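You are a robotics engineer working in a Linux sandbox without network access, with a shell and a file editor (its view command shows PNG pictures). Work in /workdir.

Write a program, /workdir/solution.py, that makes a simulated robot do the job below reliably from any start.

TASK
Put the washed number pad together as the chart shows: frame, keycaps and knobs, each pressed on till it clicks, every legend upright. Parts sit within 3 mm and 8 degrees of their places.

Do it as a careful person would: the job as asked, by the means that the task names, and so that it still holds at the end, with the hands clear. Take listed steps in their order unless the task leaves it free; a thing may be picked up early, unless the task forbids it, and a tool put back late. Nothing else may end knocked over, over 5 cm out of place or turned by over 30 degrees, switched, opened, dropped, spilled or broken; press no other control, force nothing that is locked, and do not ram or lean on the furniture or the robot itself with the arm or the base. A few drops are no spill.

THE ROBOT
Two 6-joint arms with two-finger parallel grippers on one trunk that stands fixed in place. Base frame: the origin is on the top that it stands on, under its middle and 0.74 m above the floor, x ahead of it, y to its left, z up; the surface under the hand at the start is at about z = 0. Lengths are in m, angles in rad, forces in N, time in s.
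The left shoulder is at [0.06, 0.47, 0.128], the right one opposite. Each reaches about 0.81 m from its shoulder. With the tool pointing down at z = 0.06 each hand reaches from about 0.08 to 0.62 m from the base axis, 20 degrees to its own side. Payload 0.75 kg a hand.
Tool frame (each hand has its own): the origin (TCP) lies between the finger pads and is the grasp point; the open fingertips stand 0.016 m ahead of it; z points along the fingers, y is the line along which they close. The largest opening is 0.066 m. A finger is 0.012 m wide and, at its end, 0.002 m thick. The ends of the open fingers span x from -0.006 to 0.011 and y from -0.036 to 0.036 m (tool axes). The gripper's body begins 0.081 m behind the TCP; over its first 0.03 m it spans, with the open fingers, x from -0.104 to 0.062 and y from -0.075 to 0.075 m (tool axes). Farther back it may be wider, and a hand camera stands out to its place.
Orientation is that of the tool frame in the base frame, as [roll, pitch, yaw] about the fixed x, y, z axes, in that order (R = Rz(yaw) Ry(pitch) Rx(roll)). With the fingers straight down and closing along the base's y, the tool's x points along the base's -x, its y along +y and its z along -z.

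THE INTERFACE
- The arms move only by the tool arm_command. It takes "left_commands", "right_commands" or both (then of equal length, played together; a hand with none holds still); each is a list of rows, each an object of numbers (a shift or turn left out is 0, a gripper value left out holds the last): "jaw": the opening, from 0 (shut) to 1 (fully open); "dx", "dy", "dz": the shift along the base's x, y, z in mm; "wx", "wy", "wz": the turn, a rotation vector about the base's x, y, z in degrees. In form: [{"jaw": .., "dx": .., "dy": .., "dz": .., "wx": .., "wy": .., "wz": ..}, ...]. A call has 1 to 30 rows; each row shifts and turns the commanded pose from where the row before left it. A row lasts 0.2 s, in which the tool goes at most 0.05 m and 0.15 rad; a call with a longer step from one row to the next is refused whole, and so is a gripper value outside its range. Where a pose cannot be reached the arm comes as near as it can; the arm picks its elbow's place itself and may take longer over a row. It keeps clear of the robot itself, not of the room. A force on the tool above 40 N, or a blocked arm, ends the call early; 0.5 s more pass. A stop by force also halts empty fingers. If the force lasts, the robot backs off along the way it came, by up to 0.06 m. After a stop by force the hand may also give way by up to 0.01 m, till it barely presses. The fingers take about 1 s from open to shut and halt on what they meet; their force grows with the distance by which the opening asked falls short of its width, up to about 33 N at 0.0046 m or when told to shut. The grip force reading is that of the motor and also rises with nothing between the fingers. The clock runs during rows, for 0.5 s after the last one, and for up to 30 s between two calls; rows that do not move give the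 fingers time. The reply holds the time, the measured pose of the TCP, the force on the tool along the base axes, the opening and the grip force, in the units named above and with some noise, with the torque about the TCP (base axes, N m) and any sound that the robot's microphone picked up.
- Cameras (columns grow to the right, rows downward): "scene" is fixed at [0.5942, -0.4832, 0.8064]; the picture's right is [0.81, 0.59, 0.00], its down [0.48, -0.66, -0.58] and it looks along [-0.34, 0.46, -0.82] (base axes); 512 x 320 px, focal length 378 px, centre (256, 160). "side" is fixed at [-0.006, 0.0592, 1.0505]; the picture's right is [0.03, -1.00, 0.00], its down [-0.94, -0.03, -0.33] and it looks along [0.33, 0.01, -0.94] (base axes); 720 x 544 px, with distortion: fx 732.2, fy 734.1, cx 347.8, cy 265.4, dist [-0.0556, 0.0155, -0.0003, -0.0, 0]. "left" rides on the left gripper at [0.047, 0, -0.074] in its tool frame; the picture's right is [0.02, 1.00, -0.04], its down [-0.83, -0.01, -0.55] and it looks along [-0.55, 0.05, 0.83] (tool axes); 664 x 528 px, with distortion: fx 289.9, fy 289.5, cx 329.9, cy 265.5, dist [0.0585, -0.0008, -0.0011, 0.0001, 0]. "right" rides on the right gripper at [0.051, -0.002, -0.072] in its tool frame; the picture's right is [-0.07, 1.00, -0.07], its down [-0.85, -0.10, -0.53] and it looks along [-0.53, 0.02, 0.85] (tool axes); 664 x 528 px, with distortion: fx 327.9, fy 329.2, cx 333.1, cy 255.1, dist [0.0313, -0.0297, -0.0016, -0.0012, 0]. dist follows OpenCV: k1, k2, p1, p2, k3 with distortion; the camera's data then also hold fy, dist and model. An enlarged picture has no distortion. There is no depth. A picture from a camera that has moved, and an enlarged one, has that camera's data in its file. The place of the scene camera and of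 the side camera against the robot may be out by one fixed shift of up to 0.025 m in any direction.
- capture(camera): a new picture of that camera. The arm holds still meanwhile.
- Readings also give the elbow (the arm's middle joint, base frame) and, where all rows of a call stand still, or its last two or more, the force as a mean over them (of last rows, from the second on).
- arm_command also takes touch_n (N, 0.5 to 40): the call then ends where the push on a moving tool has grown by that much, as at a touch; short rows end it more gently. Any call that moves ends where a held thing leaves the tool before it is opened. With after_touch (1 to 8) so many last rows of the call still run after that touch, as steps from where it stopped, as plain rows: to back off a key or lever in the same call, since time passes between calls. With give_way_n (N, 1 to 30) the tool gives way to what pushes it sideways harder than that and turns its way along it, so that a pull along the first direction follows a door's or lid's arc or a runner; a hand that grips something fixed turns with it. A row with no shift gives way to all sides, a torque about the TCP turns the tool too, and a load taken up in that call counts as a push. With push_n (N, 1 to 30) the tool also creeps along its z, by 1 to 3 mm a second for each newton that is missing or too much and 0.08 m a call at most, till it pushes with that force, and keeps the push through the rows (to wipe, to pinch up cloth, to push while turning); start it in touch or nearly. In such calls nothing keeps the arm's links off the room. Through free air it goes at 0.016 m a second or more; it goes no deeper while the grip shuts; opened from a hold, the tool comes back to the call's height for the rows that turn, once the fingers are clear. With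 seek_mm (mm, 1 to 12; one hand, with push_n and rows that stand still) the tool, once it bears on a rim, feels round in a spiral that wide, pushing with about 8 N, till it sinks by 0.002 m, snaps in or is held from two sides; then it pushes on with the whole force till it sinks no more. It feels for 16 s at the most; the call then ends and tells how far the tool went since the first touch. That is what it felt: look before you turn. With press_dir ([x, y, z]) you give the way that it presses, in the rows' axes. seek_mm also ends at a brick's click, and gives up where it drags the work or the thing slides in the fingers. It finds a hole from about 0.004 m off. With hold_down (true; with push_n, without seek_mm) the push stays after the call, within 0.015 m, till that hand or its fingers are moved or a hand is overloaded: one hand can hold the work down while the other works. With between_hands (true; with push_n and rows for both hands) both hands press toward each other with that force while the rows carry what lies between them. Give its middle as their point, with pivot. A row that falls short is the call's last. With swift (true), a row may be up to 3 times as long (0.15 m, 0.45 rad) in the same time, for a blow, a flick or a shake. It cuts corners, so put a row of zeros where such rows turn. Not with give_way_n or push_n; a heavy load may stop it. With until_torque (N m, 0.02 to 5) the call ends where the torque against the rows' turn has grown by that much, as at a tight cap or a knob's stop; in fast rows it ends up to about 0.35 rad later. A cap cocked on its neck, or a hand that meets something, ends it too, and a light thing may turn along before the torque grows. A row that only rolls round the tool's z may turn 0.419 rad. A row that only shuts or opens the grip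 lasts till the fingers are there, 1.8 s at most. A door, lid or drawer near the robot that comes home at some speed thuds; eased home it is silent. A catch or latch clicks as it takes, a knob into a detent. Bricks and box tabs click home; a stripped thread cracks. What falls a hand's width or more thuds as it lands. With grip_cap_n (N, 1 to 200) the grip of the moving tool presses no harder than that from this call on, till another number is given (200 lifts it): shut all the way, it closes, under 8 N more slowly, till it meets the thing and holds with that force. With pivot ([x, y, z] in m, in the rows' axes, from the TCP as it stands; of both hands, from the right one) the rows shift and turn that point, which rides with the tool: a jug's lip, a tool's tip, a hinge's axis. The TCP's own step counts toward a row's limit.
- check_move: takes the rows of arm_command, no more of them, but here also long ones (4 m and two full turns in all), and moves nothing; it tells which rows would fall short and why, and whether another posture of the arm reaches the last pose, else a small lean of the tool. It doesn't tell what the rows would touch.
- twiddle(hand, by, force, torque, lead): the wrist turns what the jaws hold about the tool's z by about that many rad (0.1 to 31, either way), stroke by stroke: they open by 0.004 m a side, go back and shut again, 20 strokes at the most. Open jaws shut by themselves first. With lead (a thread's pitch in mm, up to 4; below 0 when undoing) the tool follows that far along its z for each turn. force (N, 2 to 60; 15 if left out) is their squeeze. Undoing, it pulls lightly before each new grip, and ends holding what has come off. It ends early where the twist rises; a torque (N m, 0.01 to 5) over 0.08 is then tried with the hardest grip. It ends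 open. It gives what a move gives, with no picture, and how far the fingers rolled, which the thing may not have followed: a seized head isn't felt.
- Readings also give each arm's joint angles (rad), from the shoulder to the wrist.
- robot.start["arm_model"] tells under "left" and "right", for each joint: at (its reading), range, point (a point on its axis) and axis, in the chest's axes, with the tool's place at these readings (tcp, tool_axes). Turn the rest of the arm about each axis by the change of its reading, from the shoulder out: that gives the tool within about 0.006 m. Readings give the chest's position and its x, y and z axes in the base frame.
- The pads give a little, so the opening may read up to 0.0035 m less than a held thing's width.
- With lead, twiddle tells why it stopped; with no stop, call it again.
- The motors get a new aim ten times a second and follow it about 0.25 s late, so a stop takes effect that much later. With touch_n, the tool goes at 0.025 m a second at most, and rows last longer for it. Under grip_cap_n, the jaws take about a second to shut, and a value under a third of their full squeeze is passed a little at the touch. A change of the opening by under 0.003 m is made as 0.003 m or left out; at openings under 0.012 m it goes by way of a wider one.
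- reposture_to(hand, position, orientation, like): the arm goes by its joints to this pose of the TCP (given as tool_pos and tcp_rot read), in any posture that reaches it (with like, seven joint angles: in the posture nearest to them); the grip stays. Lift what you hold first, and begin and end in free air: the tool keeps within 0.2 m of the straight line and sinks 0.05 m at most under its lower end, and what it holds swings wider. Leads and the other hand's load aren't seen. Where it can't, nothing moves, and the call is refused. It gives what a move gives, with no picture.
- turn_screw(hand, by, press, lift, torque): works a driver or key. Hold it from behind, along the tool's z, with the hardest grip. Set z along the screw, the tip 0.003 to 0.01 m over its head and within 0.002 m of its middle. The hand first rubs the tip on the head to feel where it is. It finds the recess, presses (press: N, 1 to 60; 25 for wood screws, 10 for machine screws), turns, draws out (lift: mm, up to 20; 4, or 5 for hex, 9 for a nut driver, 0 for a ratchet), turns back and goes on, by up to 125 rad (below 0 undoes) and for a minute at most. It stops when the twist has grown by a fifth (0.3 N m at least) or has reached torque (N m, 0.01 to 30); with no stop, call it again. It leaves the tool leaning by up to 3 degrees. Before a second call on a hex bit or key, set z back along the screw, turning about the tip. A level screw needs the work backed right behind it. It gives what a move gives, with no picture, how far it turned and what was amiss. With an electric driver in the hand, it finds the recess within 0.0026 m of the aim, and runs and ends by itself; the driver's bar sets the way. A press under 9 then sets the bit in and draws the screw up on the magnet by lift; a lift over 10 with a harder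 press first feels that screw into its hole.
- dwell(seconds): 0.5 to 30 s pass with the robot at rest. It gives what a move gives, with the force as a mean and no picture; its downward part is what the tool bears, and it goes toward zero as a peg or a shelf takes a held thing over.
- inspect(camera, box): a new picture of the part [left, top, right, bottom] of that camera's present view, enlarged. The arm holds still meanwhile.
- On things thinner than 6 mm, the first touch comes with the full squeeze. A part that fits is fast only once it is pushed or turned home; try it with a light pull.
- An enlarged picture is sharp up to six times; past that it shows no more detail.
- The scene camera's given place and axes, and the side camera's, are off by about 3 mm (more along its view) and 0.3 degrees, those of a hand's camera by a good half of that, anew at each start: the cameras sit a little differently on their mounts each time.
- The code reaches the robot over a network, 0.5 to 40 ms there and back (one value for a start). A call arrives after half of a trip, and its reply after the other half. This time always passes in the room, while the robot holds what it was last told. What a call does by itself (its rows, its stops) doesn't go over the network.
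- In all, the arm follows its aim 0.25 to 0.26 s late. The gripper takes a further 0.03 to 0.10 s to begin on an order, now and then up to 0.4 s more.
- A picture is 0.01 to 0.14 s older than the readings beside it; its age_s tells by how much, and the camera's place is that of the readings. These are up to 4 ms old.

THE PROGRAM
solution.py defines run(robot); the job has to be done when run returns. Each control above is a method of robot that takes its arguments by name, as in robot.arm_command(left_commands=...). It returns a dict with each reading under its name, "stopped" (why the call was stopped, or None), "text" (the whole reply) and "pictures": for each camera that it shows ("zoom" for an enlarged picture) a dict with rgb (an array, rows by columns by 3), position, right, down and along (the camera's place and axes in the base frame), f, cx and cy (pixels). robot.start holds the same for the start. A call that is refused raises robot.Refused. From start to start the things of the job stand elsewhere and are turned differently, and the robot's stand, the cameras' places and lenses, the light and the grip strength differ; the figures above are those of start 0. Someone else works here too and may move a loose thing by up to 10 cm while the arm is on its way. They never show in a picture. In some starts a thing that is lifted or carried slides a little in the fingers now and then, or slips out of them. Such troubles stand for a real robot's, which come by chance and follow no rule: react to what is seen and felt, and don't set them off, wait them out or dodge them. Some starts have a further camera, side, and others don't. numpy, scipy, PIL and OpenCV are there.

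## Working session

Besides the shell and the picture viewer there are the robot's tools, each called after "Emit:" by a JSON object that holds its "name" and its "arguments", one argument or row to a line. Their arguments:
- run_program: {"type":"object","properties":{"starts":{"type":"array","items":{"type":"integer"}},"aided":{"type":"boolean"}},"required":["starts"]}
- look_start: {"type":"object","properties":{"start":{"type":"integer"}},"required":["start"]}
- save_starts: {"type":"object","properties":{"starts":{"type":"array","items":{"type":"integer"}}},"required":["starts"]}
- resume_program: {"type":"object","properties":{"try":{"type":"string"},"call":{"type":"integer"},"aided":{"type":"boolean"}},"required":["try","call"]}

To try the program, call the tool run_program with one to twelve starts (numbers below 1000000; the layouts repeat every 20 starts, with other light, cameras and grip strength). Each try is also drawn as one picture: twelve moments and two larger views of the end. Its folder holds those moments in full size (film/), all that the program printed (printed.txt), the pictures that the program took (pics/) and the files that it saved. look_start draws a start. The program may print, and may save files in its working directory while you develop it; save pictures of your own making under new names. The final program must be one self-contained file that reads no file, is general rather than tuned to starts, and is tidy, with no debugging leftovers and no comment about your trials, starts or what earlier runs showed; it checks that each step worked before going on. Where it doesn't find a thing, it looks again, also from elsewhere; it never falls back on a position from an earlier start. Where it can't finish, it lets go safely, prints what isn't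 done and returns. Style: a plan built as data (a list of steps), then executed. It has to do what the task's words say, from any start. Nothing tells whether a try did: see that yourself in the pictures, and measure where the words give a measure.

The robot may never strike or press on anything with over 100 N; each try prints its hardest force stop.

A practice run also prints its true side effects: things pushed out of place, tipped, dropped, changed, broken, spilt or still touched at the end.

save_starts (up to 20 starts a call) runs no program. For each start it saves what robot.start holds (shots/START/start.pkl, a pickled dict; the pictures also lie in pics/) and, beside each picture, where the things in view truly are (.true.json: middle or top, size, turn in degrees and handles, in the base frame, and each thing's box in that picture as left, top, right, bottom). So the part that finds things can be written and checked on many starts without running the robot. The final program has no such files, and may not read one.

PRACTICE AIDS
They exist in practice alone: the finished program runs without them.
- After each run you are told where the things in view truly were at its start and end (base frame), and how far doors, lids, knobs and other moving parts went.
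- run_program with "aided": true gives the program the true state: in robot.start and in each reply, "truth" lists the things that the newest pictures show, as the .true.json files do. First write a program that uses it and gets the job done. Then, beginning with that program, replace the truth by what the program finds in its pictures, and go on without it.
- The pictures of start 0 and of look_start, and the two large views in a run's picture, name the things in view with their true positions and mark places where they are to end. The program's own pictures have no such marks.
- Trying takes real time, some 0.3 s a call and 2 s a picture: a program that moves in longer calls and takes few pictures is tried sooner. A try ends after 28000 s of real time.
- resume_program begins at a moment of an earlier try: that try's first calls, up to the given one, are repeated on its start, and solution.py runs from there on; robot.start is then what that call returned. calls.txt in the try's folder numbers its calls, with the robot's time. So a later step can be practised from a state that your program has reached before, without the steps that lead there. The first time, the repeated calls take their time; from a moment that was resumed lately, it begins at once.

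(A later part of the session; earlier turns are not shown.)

View /workdir/v/m.png

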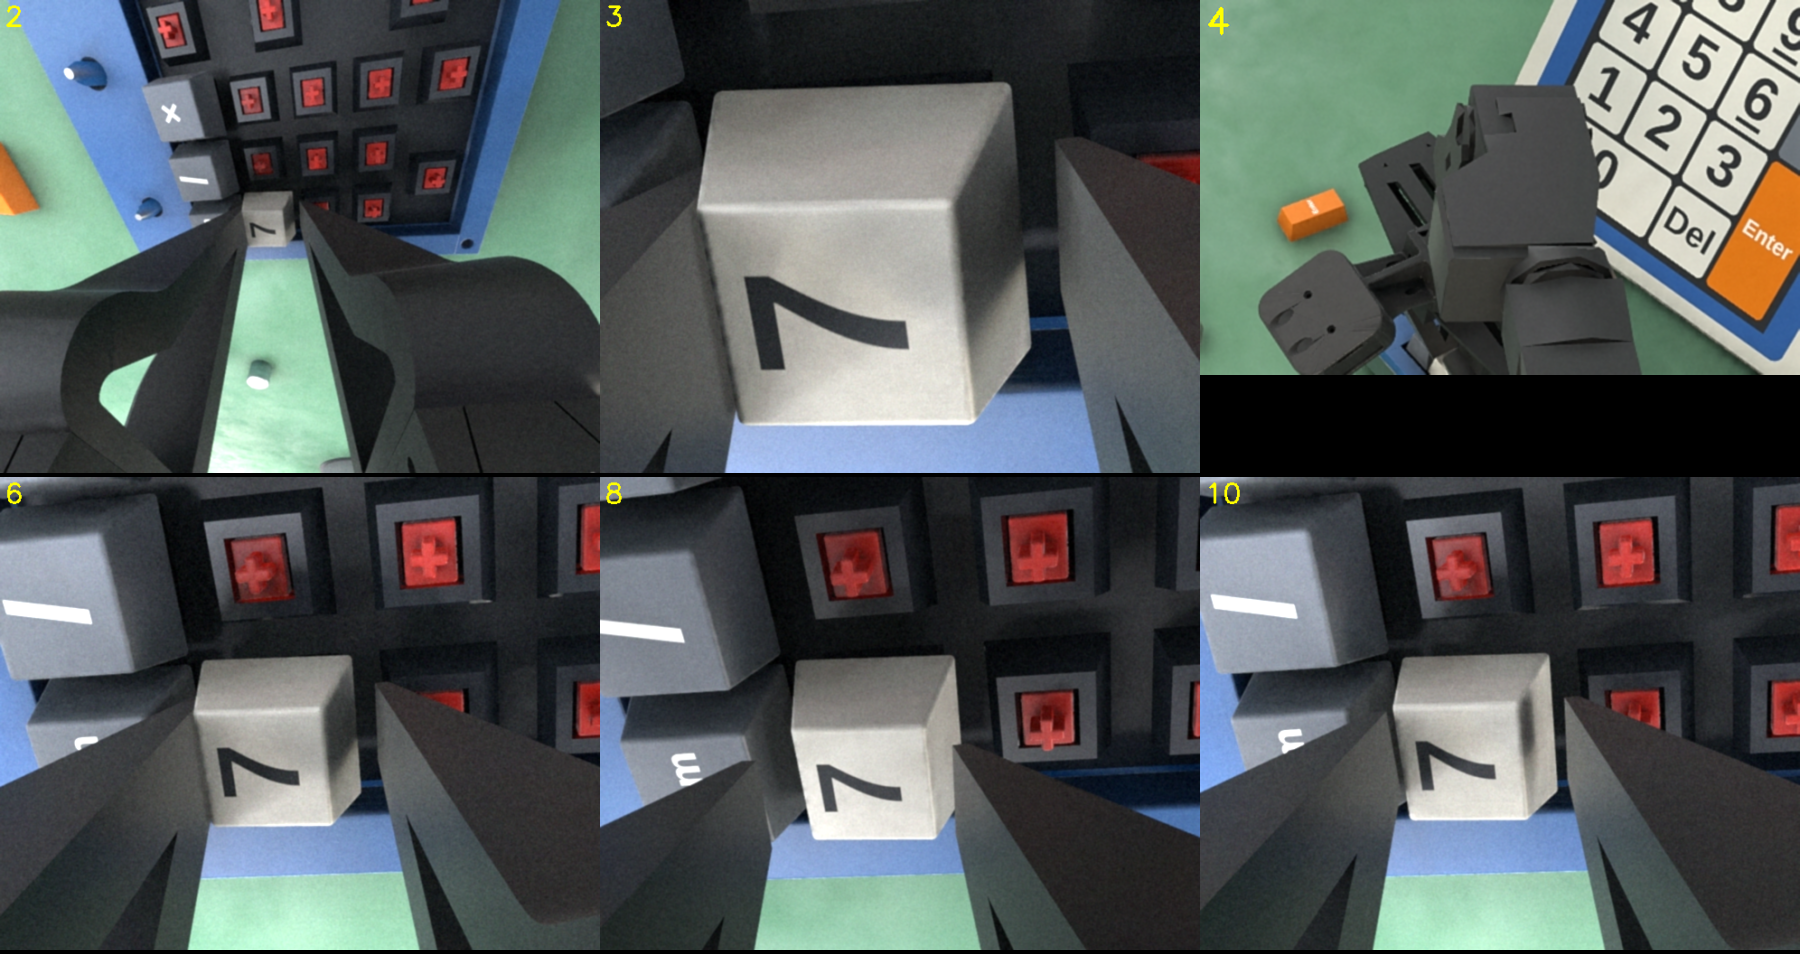

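```bash
cd /workdir && ls src dev && wc -l src/*.py && cat mk.sh && cat src/h_job.py
```

```text
dev:
a.txt
a1.py
a2.py
a3.py
a4.py
an.py
b.txt
b1.py
b10.py
b11.py
b12.py
b2.py
b3.py
b4.py
b5.py
b6.py
b7.py
b8.py
b9.py
base0.py
c1.py
c2.py
c3.py
c4.py
c5.py
c6.py
c7.py
c8.py
caps.pkl
caps2.pkl
d1.py
d2.py
d3.py
d4.py
d5.py
d6.py
dbg.py
e1.py
e2.py
e3.py
e4.py
ed.py
flats.pkl
g1.py
g2.py
g3.py
h1.py
h10.py
h11.py
h12.py
h13.py
h2.py
h3.py
h4.py
h5.py
h6.py
h7.py
h8.py
h9.py
hc1.pkl
hc2.pkl
hc3.pkl
hc4.pkl
k1.py
legends.txt
n.sh
p.sh
resume.py
s1.py
s2.py
s3.py
s4.py
s5.py
s6.py
show.py
shows.py
snap.py
src_v1
src_v2
src_v3
src_v4
state_018_start27_179.py
state_018_start32_539.py
state_023_start20_335.py
t.py
x1.py
x10.py
x11.py
x12.py
x2.py
x3.py
x4.py
x5.py
x6.py
x7.py
x8.py
x9.py
x_common.py

src:
a_geom.py
b_hand.py
c_view.py
d_aparts.py
d_arm.py
e_room.py
f_survey.py
g_bench.py
h_job.py
i_run.py
   88 src/a_geom.py
   41 src/b_hand.py
  234 src/c_view.py
  237 src/d_aparts.py
  280 src/d_arm.py
   81 src/e_room.py
  116 src/f_survey.py
  222 src/g_bench.py
  373 src/h_job.py
   20 src/i_run.py
 1692 total
#!/bin/bash
# mk.sh extra files...
cd /workdir; cat src/[a-y]*_*.py "$@" dev/dbg.py > solution.py; python3 -m py_compile solution.py
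# ---------------------------------------------------------------- the job

class Grip:
    """A way to hold a part: `tool` is the tool's pose in the part's frame."""

    def __init__(self, part, arm, point, yaw, width, lean=0.0, roll=0.0):
        self.part, self.arm, self.width, self.lean, self.roll = part, arm, width, lean, roll
        self.rise = abs(np.sin(lean)) * part.lean_rise
        self.tool = hold(point + self.rise * UP, yaw, lean, roll)
        self.take_cost = self.seat_cost = np.inf
        self.seat_turn, self.taken_at = 0.0, part.pose

    def height(self):
        """How high on the part the fingers end."""
        return act(self.tool, TIP)[2] - self.rise

    def fingers(self, T, spare):
        return act(T @ self.tool, [TIP + [x, side * (self.width / 2 + spare), 0] for side in (-1, 1) for x in (-0.006, 0.006)])


class Job(Bench):
    LEANS = np.array([0, 10, -10, 18, -18, 26, -26, 35, -35, 45, -45]) * DEG
    ROLL = 10 * DEG
    TRIES = 8

    def __init__(self, robot):
        super().__init__(robot)
        self.random, self.held, self.unknown = np.random.default_rng(0), None, np.zeros((0, 3))

    # -------- choosing how to hold a part

    def strain(self, arm, T):
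        """How awkward it is to work at T; infinite where it can't be done."""
        q = arm.ik(T)
        if not (arm.reaches(q) and arm.reaches(arm.ik(hover(T)), 0.8)):
            return np.inf
        furniture, body, _ = self.room.clearances(arm, q)
        if furniture < 6 * MM or body < -15 * MM:
            return np.inf
        return max(0, 0.03 - furniture) / 0.008 + max(0, 0.03 - body) / 0.012 + max(0, 0.6 - q[2]) * 4

    def can_reach(self, arm, T, spare=0.0):
        """Near its own body, the robot has the last word."""
        if self.room.clearances(arm, arm.ik(T))[1] > 0.04:
            return True
        self.use(arm)
        nearer = shift(*-spare * unit(arm.from_body(T))) @ T
        return self.room.route(arm, hover(T), then=[nearer, shift(z=-4 * MM) @ nearer]) is not None

    def grips(self, part, skews=(0,)):
        """All ways to hold a part. Where a finger has to go between two caps, the hand rolls away from the other one."""
        grips = []
        for point, yaw, width, cost in part.grips():
            tips = Grip(part, None, point, yaw, width).fingers(part.seat(self.room.pad, part.rests), 4 * MM)
            tight = [int(part.name in KEYS and self.room_round(tip, part, KEYS) < 0) for tip in tips.reshape(2, 2, 3)]
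            for arm, lean, skew in itertools.product(self.arms, self.LEANS, skews):
                grips.append(Grip(part, arm, point, yaw + skew * DEG, width, lean, (tight[1] - tight[0]) * self.ROLL))
                self.rate(grips[-1], skew, cost + 0.6 * sum(tight) ** 3)
        return grips

    def rate(self, grip, skew, cost):
        """Notes how awkward a grip is where the part stands, and at its seat."""
        part, arm, pad = grip.part, grip.arm, self.room.pad
        T = part.pose @ grip.tool
        grip.take_cost = (self.strain(arm, T) + abs(grip.lean) / (25 * DEG) + abs(skew) / 15
                          + 2 * (self.room_round(grip.fingers(part.pose, 7 * MM), part) < 2 * MM)
                          + 2 * (self.room.from_pad(act(T, HAND)).min() < 0))
        for turn in () if skew else part.turns:
            T = part.seat(pad, part.rests) @ pose(rz(turn)) @ grip.tool
            in_view = act(inv(pad) @ T, [0.035, 0, 0.016]) - [0, 0.012, 0]
            total = self.strain(arm, T) + cost + abs(grip.lean) / (10 * DEG) + norm(in_view[:2]) / 0.06
            if total < grip.seat_cost:
                grip.seat_cost, grip.seat_turn = total, turn

    def seat_tool(self, part, grip, z):
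        return part.seat(self.room.pad, z) @ pose(rz(grip.seat_turn)) @ grip.tool

    def choose(self, part):
        """The grip to take a part with, and the pose to lay it down at first, if it can't go straight to its seat."""
        def first(grips, cost, *places):
            ranked = sorted((grip for grip in grips if cost(grip) < np.inf), key=lambda g: cost(g) + self.doubt(part))
            return next((grip for spare in (8 * MM, 0) for grip in ranked[:40]
                         if all(self.can_reach(grip.arm, place(grip), spare) for place in places)), None)

        def takes(grip):
            return part.pose @ grip.tool

        def seats(grip):
            return self.seat_tool(part, grip, part.home)

        grips = self.grips(part)
        direct = first(grips, lambda grip: grip.take_cost + grip.seat_cost, takes, seats)
        best = min(grip.take_cost for grip in grips) + min(grip.seat_cost for grip in grips)
        if direct and direct.take_cost + direct.seat_cost < best + 3:
            return direct, None
        taking = (first(grips, lambda grip: grip.take_cost, takes)
                  or first(self.grips(part, (15, -15, 30, -30, 45)), lambda grip: grip.take_cost, takes))
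        spot = self.free_spot(part, taking, sorted(grips, key=lambda grip: grip.seat_cost)[:4]) if taking else None
        if spot is not None:
            return taking, spot
        if direct:
            return direct, None
        raise Trouble(f"no arm can bring {part.name} to its place")

    def doubt(self, part):
        """A random cost that grows with each failure, so that a retry goes about it differently."""
        return self.random.uniform(0, 0.7 * part.failures)

    def free_spot(self, part, grip, next_grips=()):
        """A clear pose on the table where this grip can leave the part and one of the next grips can take it."""
        room, found = self.room, []
        others = np.vstack([act(other.pose, other.corners()) for other in self.loose()
                            if other is not part and other.pose is not None] + [self.unknown])
        for x, y, yaw in np.ndindex(17, 29, 12):
            T = pose(rz(yaw * 30 * DEG), [0.1 + 0.02 * x, 0.02 * y - 0.28, room.table])
            outline = np.vstack([act(T, part.corners()), grip.fingers(T, 0.01)])
            free = min(part.distance(T, others).min(initial=1), room.from_pad(outline).min() - 0.005,
                       room.from_chart(outline).min() - 0.02, room.from_robot(grip.arm, outline).min() - 0.02)
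            if free > 6 * MM:
                stretch = max(norm((act(T @ g.tool, TIP) - g.arm.shoulder)[:2]) for g in (grip, *next_grips[:1]))
                found.append((max(0, 0.03 - free) / 0.008 + max(0, stretch - 0.5) / 0.03
                              + norm(T[:3, 3] - part.pose[:3, 3]) / 0.3, T))
        best = (np.inf, None)
        for cost, T in sorted(found, key=lambda item: item[0])[:1200]:
            def effort(g):
                return self.strain(g.arm, T @ g.tool) + 4 * (self.room_round(g.fingers(T, 8 * MM), part) < 3 * MM)

            if cost < best[0]:
                cost += effort(grip) + min([effort(g) + g.seat_cost - next_grips[0].seat_cost for g in next_grips], default=0)
                best = min(best, (cost, T), key=lambda item: item[0])
        return best[1]

    # -------- handling a part

    def see(self, arm, part, radius, turn, held=False):
        """Measures a part near where it should be. Tells whether it was there."""
        view = arm.look(act(part.pose, ring(part.radius() + radius, part.height / 2)), SQUEEZE * held)
        T = part.measure(view, part.pose, radius, turn, 1 - UP if held else UP / 2)
        part.pose = part.pose if T is None else T
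        return T is not None

    def see_in_hand(self, part, grip):
        arm = grip.arm
        expected = part.pose = arm.tool() @ inv(grip.tool)
        if arm.gap() < grip.width / 3 or not self.see(arm, part, 6 * MM, 8, True):
            raise Trouble(f"{part.name} isn't in the hand as it should be")
        grip.tool = inv(part.pose) @ arm.tool()
        if abs(yaw_of(inv(expected) @ part.pose)) > 45 * DEG:
            raise Trouble(f"{part.name} is turned otherwise than it seemed")

    def take(self, part, grip):
        arm, expected = grip.arm, part.pose
        self.use(arm)
        self.move(arm, hover(expected @ grip.tool), grip.width + 14 * MM)
        if not self.see(arm, part, 12 * MM, 10):
            if not (self.peer(arm, expected[:3, 3], 0.15 + part.radius()) and self.see(arm, part, 0.04, 15)):
                part.pose = None
            raise Trouble(f"{part.name} isn't where it was")
        if abs(yaw_of(inv(expected) @ part.pose)) > 15 * DEG:
            raise Trouble(f"{part.name} is turned otherwise than it seemed")
        planned, height, T = grip.tool, grip.height(), level(part.pose) @ grip.tool
        arm.line(above(T))
        arm.line(shift(z=MM) @ T)
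        for attempt in range(5):
            if attempt:
                arm.open_to(grip.width + 5 * MM)
                self.held, T = None, level(part.pose) @ planned
            self.close_on(part, grip, T)
            if -1.8 * MM < (grip.height() - height) / (1 + 0.2 * attempt) < MM:
                break
        arm.withdraw(T)

    def close_on(self, part, grip, T):
        arm = grip.arm
        arm.settle(T, 0.9 * MM, 0.6 * MM, tries=5)
        if arm.miss(T)[2] < -3 * MM:
            raise Trouble(f"the fingers don't get down beside {part.name}")
        arm.open_to(0)
        if arm.gap() < grip.width / 3:
            raise Trouble(f"the fingers missed {part.name}")
        self.held, grip.tool = grip, inv(level(part.pose)) @ arm.tool()
        self.see_in_hand(part, grip)

    def carry(self, part, grip, T):
        self.move(grip.arm, hover(T), load=[act(inv(grip.tool), part.corners())])

    def let_go(self, grip):
        arm = grip.arm
        T = arm.tool()
        arm.open_to(max(arm.gap() + SQUEEZE + 1.2 * MM, 12.2 * MM))
        self.held = None
        arm.withdraw(T, grip.width + 18 * MM)

    def lay_down(self, part, grip, spot):
        self.carry(part, grip, spot @ grip.tool)
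        grip.arm.line(shift(z=5 * MM) @ spot @ grip.tool)
        grip.arm.press(spot @ grip.tool, 2)
        self.let_go(grip)
        part.pose = spot
        if not self.see(grip.arm, part, 12 * MM, 45):
            part.pose = None

    def line_up(self, part, grip, scatter):
        """Brings the held part right over its seat. Tells whether the pad was where it should be."""
        arm, aside = grip.arm, shift(*self.random.uniform(-scatter, scatter, 2))
        self.carry(part, grip, self.seat_tool(part, grip, 2 * MM))
        for looks_at, settles_at in [(None, None), *part.approach]:
            if looks_at:
                arm.line(self.seat_tool(part, grip, looks_at))
                arm.settle(self.seat_tool(part, grip, looks_at), 1.8 * MM, 3 * MM, tries=3)
            self.see_in_hand(part, grip)
            if not self.see_pad(arm, part):
                return False
            if settles_at:
                arm.settle(aside @ self.seat_tool(part, grip, settles_at), 0.5 * MM, 1.2 * MM, inv(grip.tool)[:3, 3])
        return True

    def set_on_seat(self, part, grip):
        """Pushes the held part onto its seat. It lets go only after a click, or where the part is seen to sit on it."""
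        arm, snaps = grip.arm, grip.arm.snaps
        for attempt in range(6):
            if not self.line_up(part, grip, 0.2 * MM * attempt):
                arm.withdraw(arm.tool())
                self.search_pad(arm)
                continue
            T = self.seat_tool(part, grip, part.rests - part.travel)
            if arm.snaps == snaps and norm(arm.miss(T, inv(grip.tool)[:3, 3])[:2]) < 2 * MM:
                arm.press(T, part.push, part.leeway)
            part.seated = part.fast = arm.snaps > snaps
            sunk = arm.miss(T)[2] > -part.leeway
            if part.fast or (sunk and (attempt >= 2 or not part.clicks_in_hand)):
                if grip.roll:  # a finger would jam beside the next cap if it opened with the key down
                    arm.settle(shift(z=0.7 * part.travel) @ arm.tool(), 1.2 * MM, 1 * MM, tries=3)
                if part.fast or not part.clicks_in_hand or self.sits_in_hand(part, grip):
                    self.let_go(grip)
                    return self.look_over(arm, part)
            arm.withdraw(T)
        raise Trouble(f"{part.name} doesn't go onto its seat")

    def sits_in_hand(self, part, grip):
        self.see_in_hand(part, grip)
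        return self.see_pad(grip.arm, part) and self.on_seat(part, part.pose, 0.9 * MM, 0.7 * MM)

    def look_over(self, arm, part):
        """Checks that a part sits on its seat, the right way round."""
        if not (self.sits(arm, part) or self.look_again(arm, part)):
            part.pose, part.seated, part.fast = None, False, False
            raise Trouble(f"{part.name} isn't on its seat")

    def look_again(self, arm, part):
        self.search_pad(arm)
        return any(self.peer(arm, act(self.room.pad, part.place()), 0.1 + 1.5 * part.radius(), yaw * DEG)
                   and self.sits(arm, part) for yaw in (0, 120))

    def sits(self, arm, part):
        part.pose = self.room.pad @ shift(*part.place())
        if not self.see_pad(arm, part, 12 * MM):
            return False
        part.pose = self.room.pad @ shift(*part.place())
        part.seated = self.see(arm, part, 6 * MM, 10) and self.on_seat(part, part.pose, 1.6 * MM, part.leeway + 0.5 * MM)
        return part.seated

    def on_seat(self, part, T, sideways, height):
        off = inv(part.seat(self.room.pad, part.rests)) @ T
        upright = len(part.turns) > 1 or abs(yaw_of(off)) < 8 * DEG
        return upright and norm(off[:2, 3]) < sideways and off[2, 3] < height

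    def press_home(self, part):
        """Presses on a seated part with the fingertips, harder and harder."""
        def tool(z):
            return part.seat(self.room.pad, z) @ on_part

        options = []
        for arm in self.arms:
            for point, yaw, gap, cost in part.presses():
                for lean in self.LEANS:
                    on_part = hold(point - rz(yaw) @ rot([0, lean, 0]) @ [np.sign(lean) * 6 * MM, 0, 0], yaw, lean)
                    turn = norm(arm.ik(tool(part.rests)) - arm.joints())
                    total = cost + self.strain(arm, tool(part.home)) + abs(lean) / (10 * DEG) + turn / 3 + self.doubt(part)
                    options += [(total, arm, on_part, gap)] if total < np.inf else []
        for _, arm, on_part, gap in sorted(options, key=lambda option: option[0]):
            if self.can_reach(arm, tool(part.home - part.travel)):
                break
        else:
            raise Trouble(f"no arm can press on {part.name}")
        self.use(arm)
        self.move(arm, hover(tool(part.rests)), gap)
        if not self.see_pad(arm):
            self.search_pad(arm)
            raise Trouble("the pad wasn't where it should be")
        snaps = arm.snaps
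        arm.line(tool(part.rests + 5 * MM))
        arm.settle(tool(part.rests + 3 * MM), 1.2 * MM, 2 * MM, tries=4)
        arm.press(tool(part.rests - part.travel), 34, part.leeway + 2 * MM)
        arm.withdraw(tool(part.home), max(gap, 40 * MM))
        part.fast = arm.snaps > snaps
        self.look_over(arm, part)
        if not part.fast:
            raise Trouble(f"{part.name} didn't click")

    def recover(self):
        """Lays down what is still held, and gets the hands into free air."""
        grip = self.held
        if grip and grip.part.fast:
            self.let_go(grip)
        for arm in set(self.arms) - self.parked:
            if not arm.pinned or act(arm.tool(), TIP)[2] < self.room.table + 0.05:
                arm.withdraw(arm.tool())
        if self.held and grip.arm.gap() < grip.width / 3:
            self.held = grip.part.pose = None
        elif self.held:
            spot = self.free_spot(grip.part, grip)
            self.lay_down(grip.part, grip, grip.taken_at if spot is None else spot)

    # -------- the steps

    def advance(self, part):
        """Does the next thing that a part needs, by the state that it was last seen in."""
        if part.pose is None:
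            self.search(part)
        elif part.seated:
            self.press_home(part)
        else:
            grip, spot = self.choose(part)
            self.take(part, grip)
            if spot is None:
                self.set_on_seat(part, grip)
            else:
                self.lay_down(part, grip, spot)

    def mount(self, name):
        part, upset = self.parts[name], False
        for _ in range(2 * self.TRIES):
            try:
                if upset:
                    self.recover()
                upset = False
                if part.fast or part.failures >= self.TRIES:
                    return
                self.advance(part)
            except Trouble as trouble:
                print(trouble)
                part.failures, upset = part.failures + 1, True

    def check(self, names):
        """Looks at these parts once more from above, and tries again with any that isn't fast in its place."""
        arm = self.nearest(self.room.pad[:3, 3])
        self.search_pad(arm)
        for part in (self.parts[name] for name in names):
            if part.fast and not (self.sits(arm, part) or self.look_again(arm, part)):
                part.pose, part.fast = None, False
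        for name in names:
            self.parts[name].failures = 0
            self.mount(name)

    def require(self, name):
        if not self.parts[name].fast:
            raise Trouble(f"the rest can't go on before the {name}")

    def finish(self):
        """Leaves the hands empty and clear, and tells what isn't done."""
        for _ in range(3):
            try:
                self.recover()
                for arm in self.arms:
                    self.park(arm)
                break
            except Trouble as trouble:
                print(trouble)
        undone = [name for name in ("frame", *KEYS, *SHAFTS) if name not in self.parts or not self.parts[name].fast]
        print("Not done: " + ", ".join(undone) if undone else "The number pad is together.")
```

```bash
cd /workdir && cat src/d_arm.py src/i_run.py
```

```text
# ---------------------------------------------------------------- an arm

class Trouble(Exception):
    """A step didn't go as it should."""


class Arm:
    """An arm with its gripper and camera. Its poses are true ones: `offsets` corrects the joints' readings.

    Friction and weight let each joint trail its aim, the more the farther the arm reaches; the aims make up for that.
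    """

    SAG = np.array([[0, 0.28, -0.42, 0, -0.2, 0], [0, -3.46, 0, 0, 0.4, 0]]) * DEG
    SLACK = np.array([[0.3, 0.7, 1.2, 0.3, 0.6, 0.35], [0, 3.1, -0.75, 0, -0.3, 0]]) * DEG
    MOST_DRIFT = np.array([0.35, 0.6, 0.9, 1, 0.8, 0.8]) * DEG
    STIFFNESS = 260.0

    def __init__(self, robot, name):
        self.robot, self.name, self.reading = robot, name, robot.start
        model, joints = robot.start["arm_model"][name], [0, 1, 3, 4, 5, 6]
        shoulder, elbow, wrist = np.array(model["point"])[[1, 3, 5]]
        self.shoulder = shoulder + robot.start["chest position"]
        self.links = norm(np.diff([shoulder, elbow, wrist, model["tcp"]], axis=0))
        bend = np.arccos(unit(elbow - shoulder)[2]) - model["at"][1]
        self.limits = np.array(model["range"])[joints] + np.array([[0, bend, -bend, 0, 0, 0]]).T
        self.optics = robot.start["pictures"][name]
        axes = Rotation.from_matrix(np.transpose([self.optics[axis] for axis in ("right", "down", "along")]))
        self.lens = inv(self.read_pose()) @ pose(axes.as_matrix(), self.optics["position"])
        self.offsets, self.table_tint = np.zeros(6), np.zeros(2)
        self.aim, self.pinned, self.drift, self.snaps = self.read_pose(), False, np.zeros(6), 0
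        self.other = None

    def ask(self, control, **arguments):
        try:
            reply = getattr(self.robot, control)(**arguments)
        except self.robot.Refused as refusal:
            raise Trouble(f"{control} was refused: {refusal}") from refusal
        self.snaps += any("snap" in line or "click" in line for line in reply["text"].split("\n") if "heard" in line)
        return reply

    def pin_aim(self):
        """Makes the robot's own aim equal to ours, at the start and after a stop: rows only tell it differences."""
        self.reading = self.ask(
            "reposture_to", hand=self.name, position=self.aim[:3, 3].tolist(), like=self.read("joint angles").tolist(),
            orientation=Rotation.from_matrix(self.aim[:3, :3]).as_euler("xyz").tolist())
        self.pinned, self.drift = True, np.zeros(6)

    def read(self, what):
        return np.array(self.reading[f"{self.name}_{what}"])

    def read_pose(self):
        return pose(Rotation.from_euler("xyz", self.read("tcp_rot")).as_matrix(), self.read("tool_pos"))

    def joints(self):
        return self.ik(self.read_pose()) + self.offsets

    def tool(self):
        return self.fk(self.joints())

    def gap(self):
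        return float(self.read("finger_gap"))

    def elbow_and_wrist(self, q):
        pitches = np.array([q[1], q[1] + q[2]])
        links = np.c_[np.sin(pitches), [0, 0], np.cos(pitches)] * self.links[:2, None]
        return self.shoulder + np.cumsum(links, 0) @ rz(q[0]).T

    def fk(self, q):
        R = rz(q[0]) @ rot([0, q[1] + q[2], 0]) @ rz(q[3]) @ rot([0, q[4], 0]) @ rz(q[5])
        return pose(R, self.elbow_and_wrist(q)[1] + self.links[2] * R[:, 2])

    def ik(self, T):
        upper, fore, hand = self.links
        wrist = T[:3, 3] - hand * T[:3, 2] - self.shoulder
        heading = np.arctan2(wrist[1], wrist[0])
        elbow = np.arccos(np.clip((wrist @ wrist - upper ** 2 - fore ** 2) / (2 * upper * fore), -1, 1))
        lift = np.arctan2(norm(wrist[:2]), wrist[2]) - np.arctan2(fore * np.sin(elbow), upper + fore * np.cos(elbow))
        M = (rz(heading) @ rot([0, lift + elbow, 0])).T @ T[:3, :3]
        return np.array([heading, lift, elbow, np.arctan2(M[1, 2], M[0, 2]), np.arccos(np.clip(M[2, 2], -1, 1)),
                         np.arctan2(M[2, 1], -M[2, 0])])

    def reaches(self, q, reserve=1.0):
        inside = np.all(q > self.limits[:, 0] + 0.15 * reserve) and np.all(q < self.limits[:, 1] - 0.15 * reserve)
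        return inside and q[2] > 0.36 * reserve and q[4] > 0.3 * reserve

    def rows(self, aims, split=True):
        """The rows that lead through these aims, and the aim that they end at."""
        rows, at = [], self.aim
        for aim in aims:
            step = np.r_[(aim - at)[:3, 3] / MM, rotvec(aim[:3, :3] @ at[:3, :3].T) / DEG]
            count = split * int(max(norm(step[:3]) / 48, norm(step[3:]) / 8.4)) + 1
            step = np.round(step / count, 1)
            rows += [dict(zip(("dx", "dy", "dz", "wx", "wy", "wz"), step.tolist())) for _ in range(count)]
            at = pose(rot(step[3:] * DEG * count) @ at[:3, :3], at[:3, 3] + step[:3] * MM * count)
        return rows, at

    def accepts(self, aims):
        """Asks the robot whether it can go through these aims."""
        picks = np.unique(np.round(np.linspace(0, len(aims) - 1, 28)).astype(int))
        rows, _ = self.rows([aims[i] for i in picks], split=False)
        return "short" not in self.ask("check_move", **{self.name + "_commands": rows})["text"]

    def from_body(self, *poses):
        """The shortest level way from the arm's base or the robot's middle to one of these poses."""
        return min(((T[:3, 3] - axis) * (1 - UP) for T in poses for axis in (self.shoulder, 0)), key=norm)

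    def kept_clear(self, aims):
        """Near the robot's body, shifts the aims outward till the robot accepts them."""
        way = self.from_body(aims[0], aims[-1])
        for step in np.arange(0, 13, 3) * MM if norm(way) < 0.19 else ():
            moved = [shift(*unit(way) * step) @ aim for aim in aims]
            if self.accepts(moved):
                return moved
        return aims

    def send(self, aims, gap=None):
        rows, aim = self.rows(self.kept_clear(aims))
        if gap is not None:
            rows[0]["jaw"] = float(np.clip(gap / WIDE, 0, 1))
        for first in range(0, len(rows), 30):
            self.reading = self.ask("arm_command", **{self.name + "_commands": rows[first:first + 30]})
            if self.reading["stopped"] or "out of reach" in self.reading["text"]:
                for arm in (self, self.other):
                    arm.reading = self.reading
                    arm.aim, arm.pinned = arm.read_pose(), False
                raise Trouble(f"the {self.name} arm stopped: {self.reading['stopped'] or 'out of reach'}")
        self.aim = aim

    def lag(self):
        return self.ik(self.aim) + self.offsets - self.joints()

    def slack(self, q):
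        """The least and the most by which each joint trails its aim at rest."""
        reach = np.array([1, norm((self.elbow_and_wrist(q)[1] - self.shoulder)[:2])])
        return reach @ self.SAG + self.drift + np.outer([-0.5, 0.5], reach @ self.SLACK)

    def drive(self, aims, gap=None):
        """Sends aims through free air, and learns from the joints that moved where their slack ends."""
        before, last = self.joints(), [self.ik(aim) for aim in [self.aim] + aims][-5:]
        self.send(aims, gap)
        moved, lag, (low, high) = self.joints() - before, self.lag(), self.slack(self.joints())
        rose = np.where(len(aims) > 4, 2 * lag > low + high, moved > 0)
        sure = (abs(moved) > 0.08 * DEG) & ((last[-1] > last[0]) == rose)
        self.drift += lag - np.where(sure, np.where(rose, high, low), np.clip(lag, low, high))
        self.drift = np.clip(self.drift, -self.MOST_DRIFT, self.MOST_DRIFT)

    def aims_for(self, path):
        """The aims that lead through these joint angles, first taking up the slack of each joint that has to move."""
        at, lead, aims = self.joints(), self.lag(), []
        for q in path:
            moves, (low, high) = abs(q - at) > 0.05 * DEG, self.slack(q)
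            lead = np.where(moves, np.where(q > at, high, low), np.clip(lead, low, high))
            aims += [] if aims else [at + lead]
            at = np.where(moves, q, at)
            aims.append(at + lead)
        return [self.fk(q - self.offsets) for q in aims]

    def follow(self, path, gap=None):
        self.drive(self.aims_for(path), gap)

    def straight(self, T):
        start = self.tool()
        way, turn = (T - start)[:3, 3], rotvec(T[:3, :3] @ start[:3, :3].T)
        count = int(max(norm(way) / (12 * MM), norm(turn) / (5 * DEG))) + 3
        shares = np.sin(np.arange(1, count + 1) / count * np.pi / 2)
        return [self.ik(pose(rot(turn * u) @ start[:3, :3], start[:3, 3] + way * u)) for u in shares]

    def line(self, T, gap=None):
        self.follow(self.straight(T), gap)

    def withdraw(self, T, gap=None):
        """Goes from T straight up and then back into free air."""
        self.line(above(T))
        self.line(hover(T), gap)
        if not self.pinned:
            self.line(shift(z=0.02) @ hover(T))
            self.pin_aim()

    def jacobian(self, q, point):
        return np.array([act(self.fk(q + d), point) - act(self.fk(q), point) for d in np.eye(6) * 1e-5]).T / 1e-5

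    def nudge(self, way, point=TIP, height_weight=0.3):
        """Shifts a point of the tool by a few millimetres. It doesn't turn the aim, as small turns come out roughly."""
        q, lag = self.joints(), self.lag()
        axes, (low, high) = rz(q[0]), self.slack(q)
        per_metre = np.array([self.ik(shift(*axis * 1e-4) @ self.aim) - self.ik(self.aim) for axis in axes.T]) / 1e-4
        J = self.jacobian(q, point)
        grid = np.stack(np.meshgrid(*[np.linspace(-1, 1, n) for n in (33, 21, 33)]), -1).reshape(-1, 3)
        best = np.linalg.lstsq(per_metre.T[:3], ((low + high) / 2 - lag)[:3], rcond=None)[0] + way @ axes
        for span in ([8, 6, 20], [1, 0.6, 2]):
            steps = best + grid * span * MM
            lags, cost = lag + steps @ per_metre, 1e-4 * norm(steps) ** 2
            for doubt in np.outer([-0.04, 0.04], high - low):
                moves = lags - np.clip(lags, low - doubt, high + doubt)
                cost += norm((moves @ J.T - way) * [1, 1, height_weight]) ** 2
            best = steps[cost.argmin()]
        self.drive([shift(*axes @ best * u) @ self.aim for u in (0.5, 0.8, 0.95, 1)])

    def miss(self, T, point=TIP):
        """The way from where that point of the tool is to where it would be at T."""
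        return act(T, point) - act(self.tool(), point)

    def settle(self, T, sideways=0.5 * MM, height=1 * MM, point=TIP, tries=8):
        for _ in range(tries):
            way = self.miss(T, point)
            if norm(way[:2]) < sideways and abs(way[2]) < height:
                return
            self.nudge(way, point, sideways / height)
            sideways, height = sideways * 1.1, height * 1.1
        self.pinned &= np.all(abs(self.drift) < self.MOST_DRIFT)

    def bear(self, T, force):
        """Pushes straight down with that force, at T or lower."""
        q, start = self.ik(shift(z=min(0, -self.miss(T)[2])) @ T), self.ik(self.aim)
        sinks = np.clip((self.ik(shift(z=-MM) @ self.fk(q)) - q) / (0.02 * DEG), -1, 1)
        low, high = self.slack(q)
        goal = q - self.offsets + low + (high - low) * (1 + sinks) / 2 - self.jacobian(q, TIP)[2] * force / self.STIFFNESS
        self.send([self.fk(start + (goal - start) * u) for u in (0.35, 0.7, 1, 1)])

    def press(self, T, most, leeway=np.inf):
        """Goes down to T and pushes ever harder, up to that force or till something snaps; then eases off.

        It gives up where a fair push leaves it more than `leeway` over T.
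        """
        snaps = self.snaps
        try:
            self.send(self.aims_for(self.straight(T)))
            for force in np.arange(most % 5, most + 1, 5):
                if self.snaps > snaps or (force > 12 and self.miss(T)[2] < -leeway):
                    break
                self.bear(T, force)
            q = self.joints()
            self.send([self.fk(q - self.offsets + self.slack(q).mean(0))])
        except Trouble:
            pass

    def open_to(self, gap):
        self.send([self.aim] * 3, gap)

    def picture(self, corner, share, gap):
        """An enlarged part of the camera's view, given in shares of the whole, with fingers at that gap masked."""
        size = np.array(self.optics["rgb"].shape[1::-1])
        box = [int(v) for v in (*(size * corner), *(size * np.add(corner, share)))]
        view = View(self.ask("inspect", camera=self.name, box=box)["pictures"]["zoom"], self.tool() @ self.lens)
        view.arm, view.joints = self, self.joints() - self.offsets
        for hull in () if gap is None else finger_hulls(gap):
            view.hide(act(self.tool(), hull))
        return view

    def look(self, points, squeeze=0.0):
        """A picture enlarged round these points. `squeeze` is how far the pads give; None leaves the fingers in."""
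        size = np.array(self.optics["rgb"].shape[1::-1])
        X = act(inv(self.tool() @ self.lens), points)
        px = X[:, :2] / np.maximum(X[:, 2:], 0.01) * self.optics["f"] + [self.optics["cx"], self.optics["cy"]]
        px = np.clip(px / size, 0, [1, 0.6])
        share = np.clip(np.ptp(px, axis=0).max(), 1 / 6, 1)
        corner = np.clip((px.max(0) + px.min(0) - share) / 2, 0, 1 - share)
        return self.picture(corner, share, None if squeeze is None else self.gap() + squeeze)

    def look_round(self):
        """Three pictures side by side, of all that shows in front of the fingers."""
        return [self.picture((left, 0), 0.37, self.gap()) for left in (0, 0.315, 0.63)]

    def find_fingertips(self):
        """Corrects the camera's place on the hand by where it sees the open fingertips."""
        tool, shape = self.tool(), fingertips(self.gap())
        tips = [act(tool, [4 * MM, side * self.gap() / 2, 16 * MM]) for side in (-1, 1)]
        views = [self.look([tip + 4 * MM * UP], None) for tip in tips]
        rays = [unit(view.rays(view.project(tip) + hunt(view, shape, [tool], 5 * MM, 0.15 * MM)[0][1]))
                for view, tip in zip(views, tips)]
        across = [np.eye(3) - np.outer(ray, ray) for ray in rays]
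        way = np.linalg.solve(sum(across), sum(A @ (views[0].pose[:3, 3] - tip) for A, tip in zip(across, tips)))
        seen, share = fit(views, shape, shift(*way) @ tool, np.array([0.01] * 3 + [0.002] * 3), (10, 5, 3, 2))
        way = act(inv(tool) @ seen, TIP) - TIP
        if share < 0.5 or norm(way) > 10 * MM:
            return False
        self.lens = shift(*-way) @ self.lens
        return True


PLAN = [
    ("survey",),
    ("mount", "frame"),
    ("require", "frame"),
    *(("mount", key) for key in KEYS),
    ("check", list(KEYS)),
    *(("mount", knob) for knob in SHAFTS),
    ("check", ["frame", *SHAFTS]),
]


def run(robot):
    job = Job(robot)
    try:
        for step, *arguments in PLAN:
            getattr(job, step)(*arguments)
    except Trouble as trouble:
        print(trouble)
    finally:
        job.finish()
```

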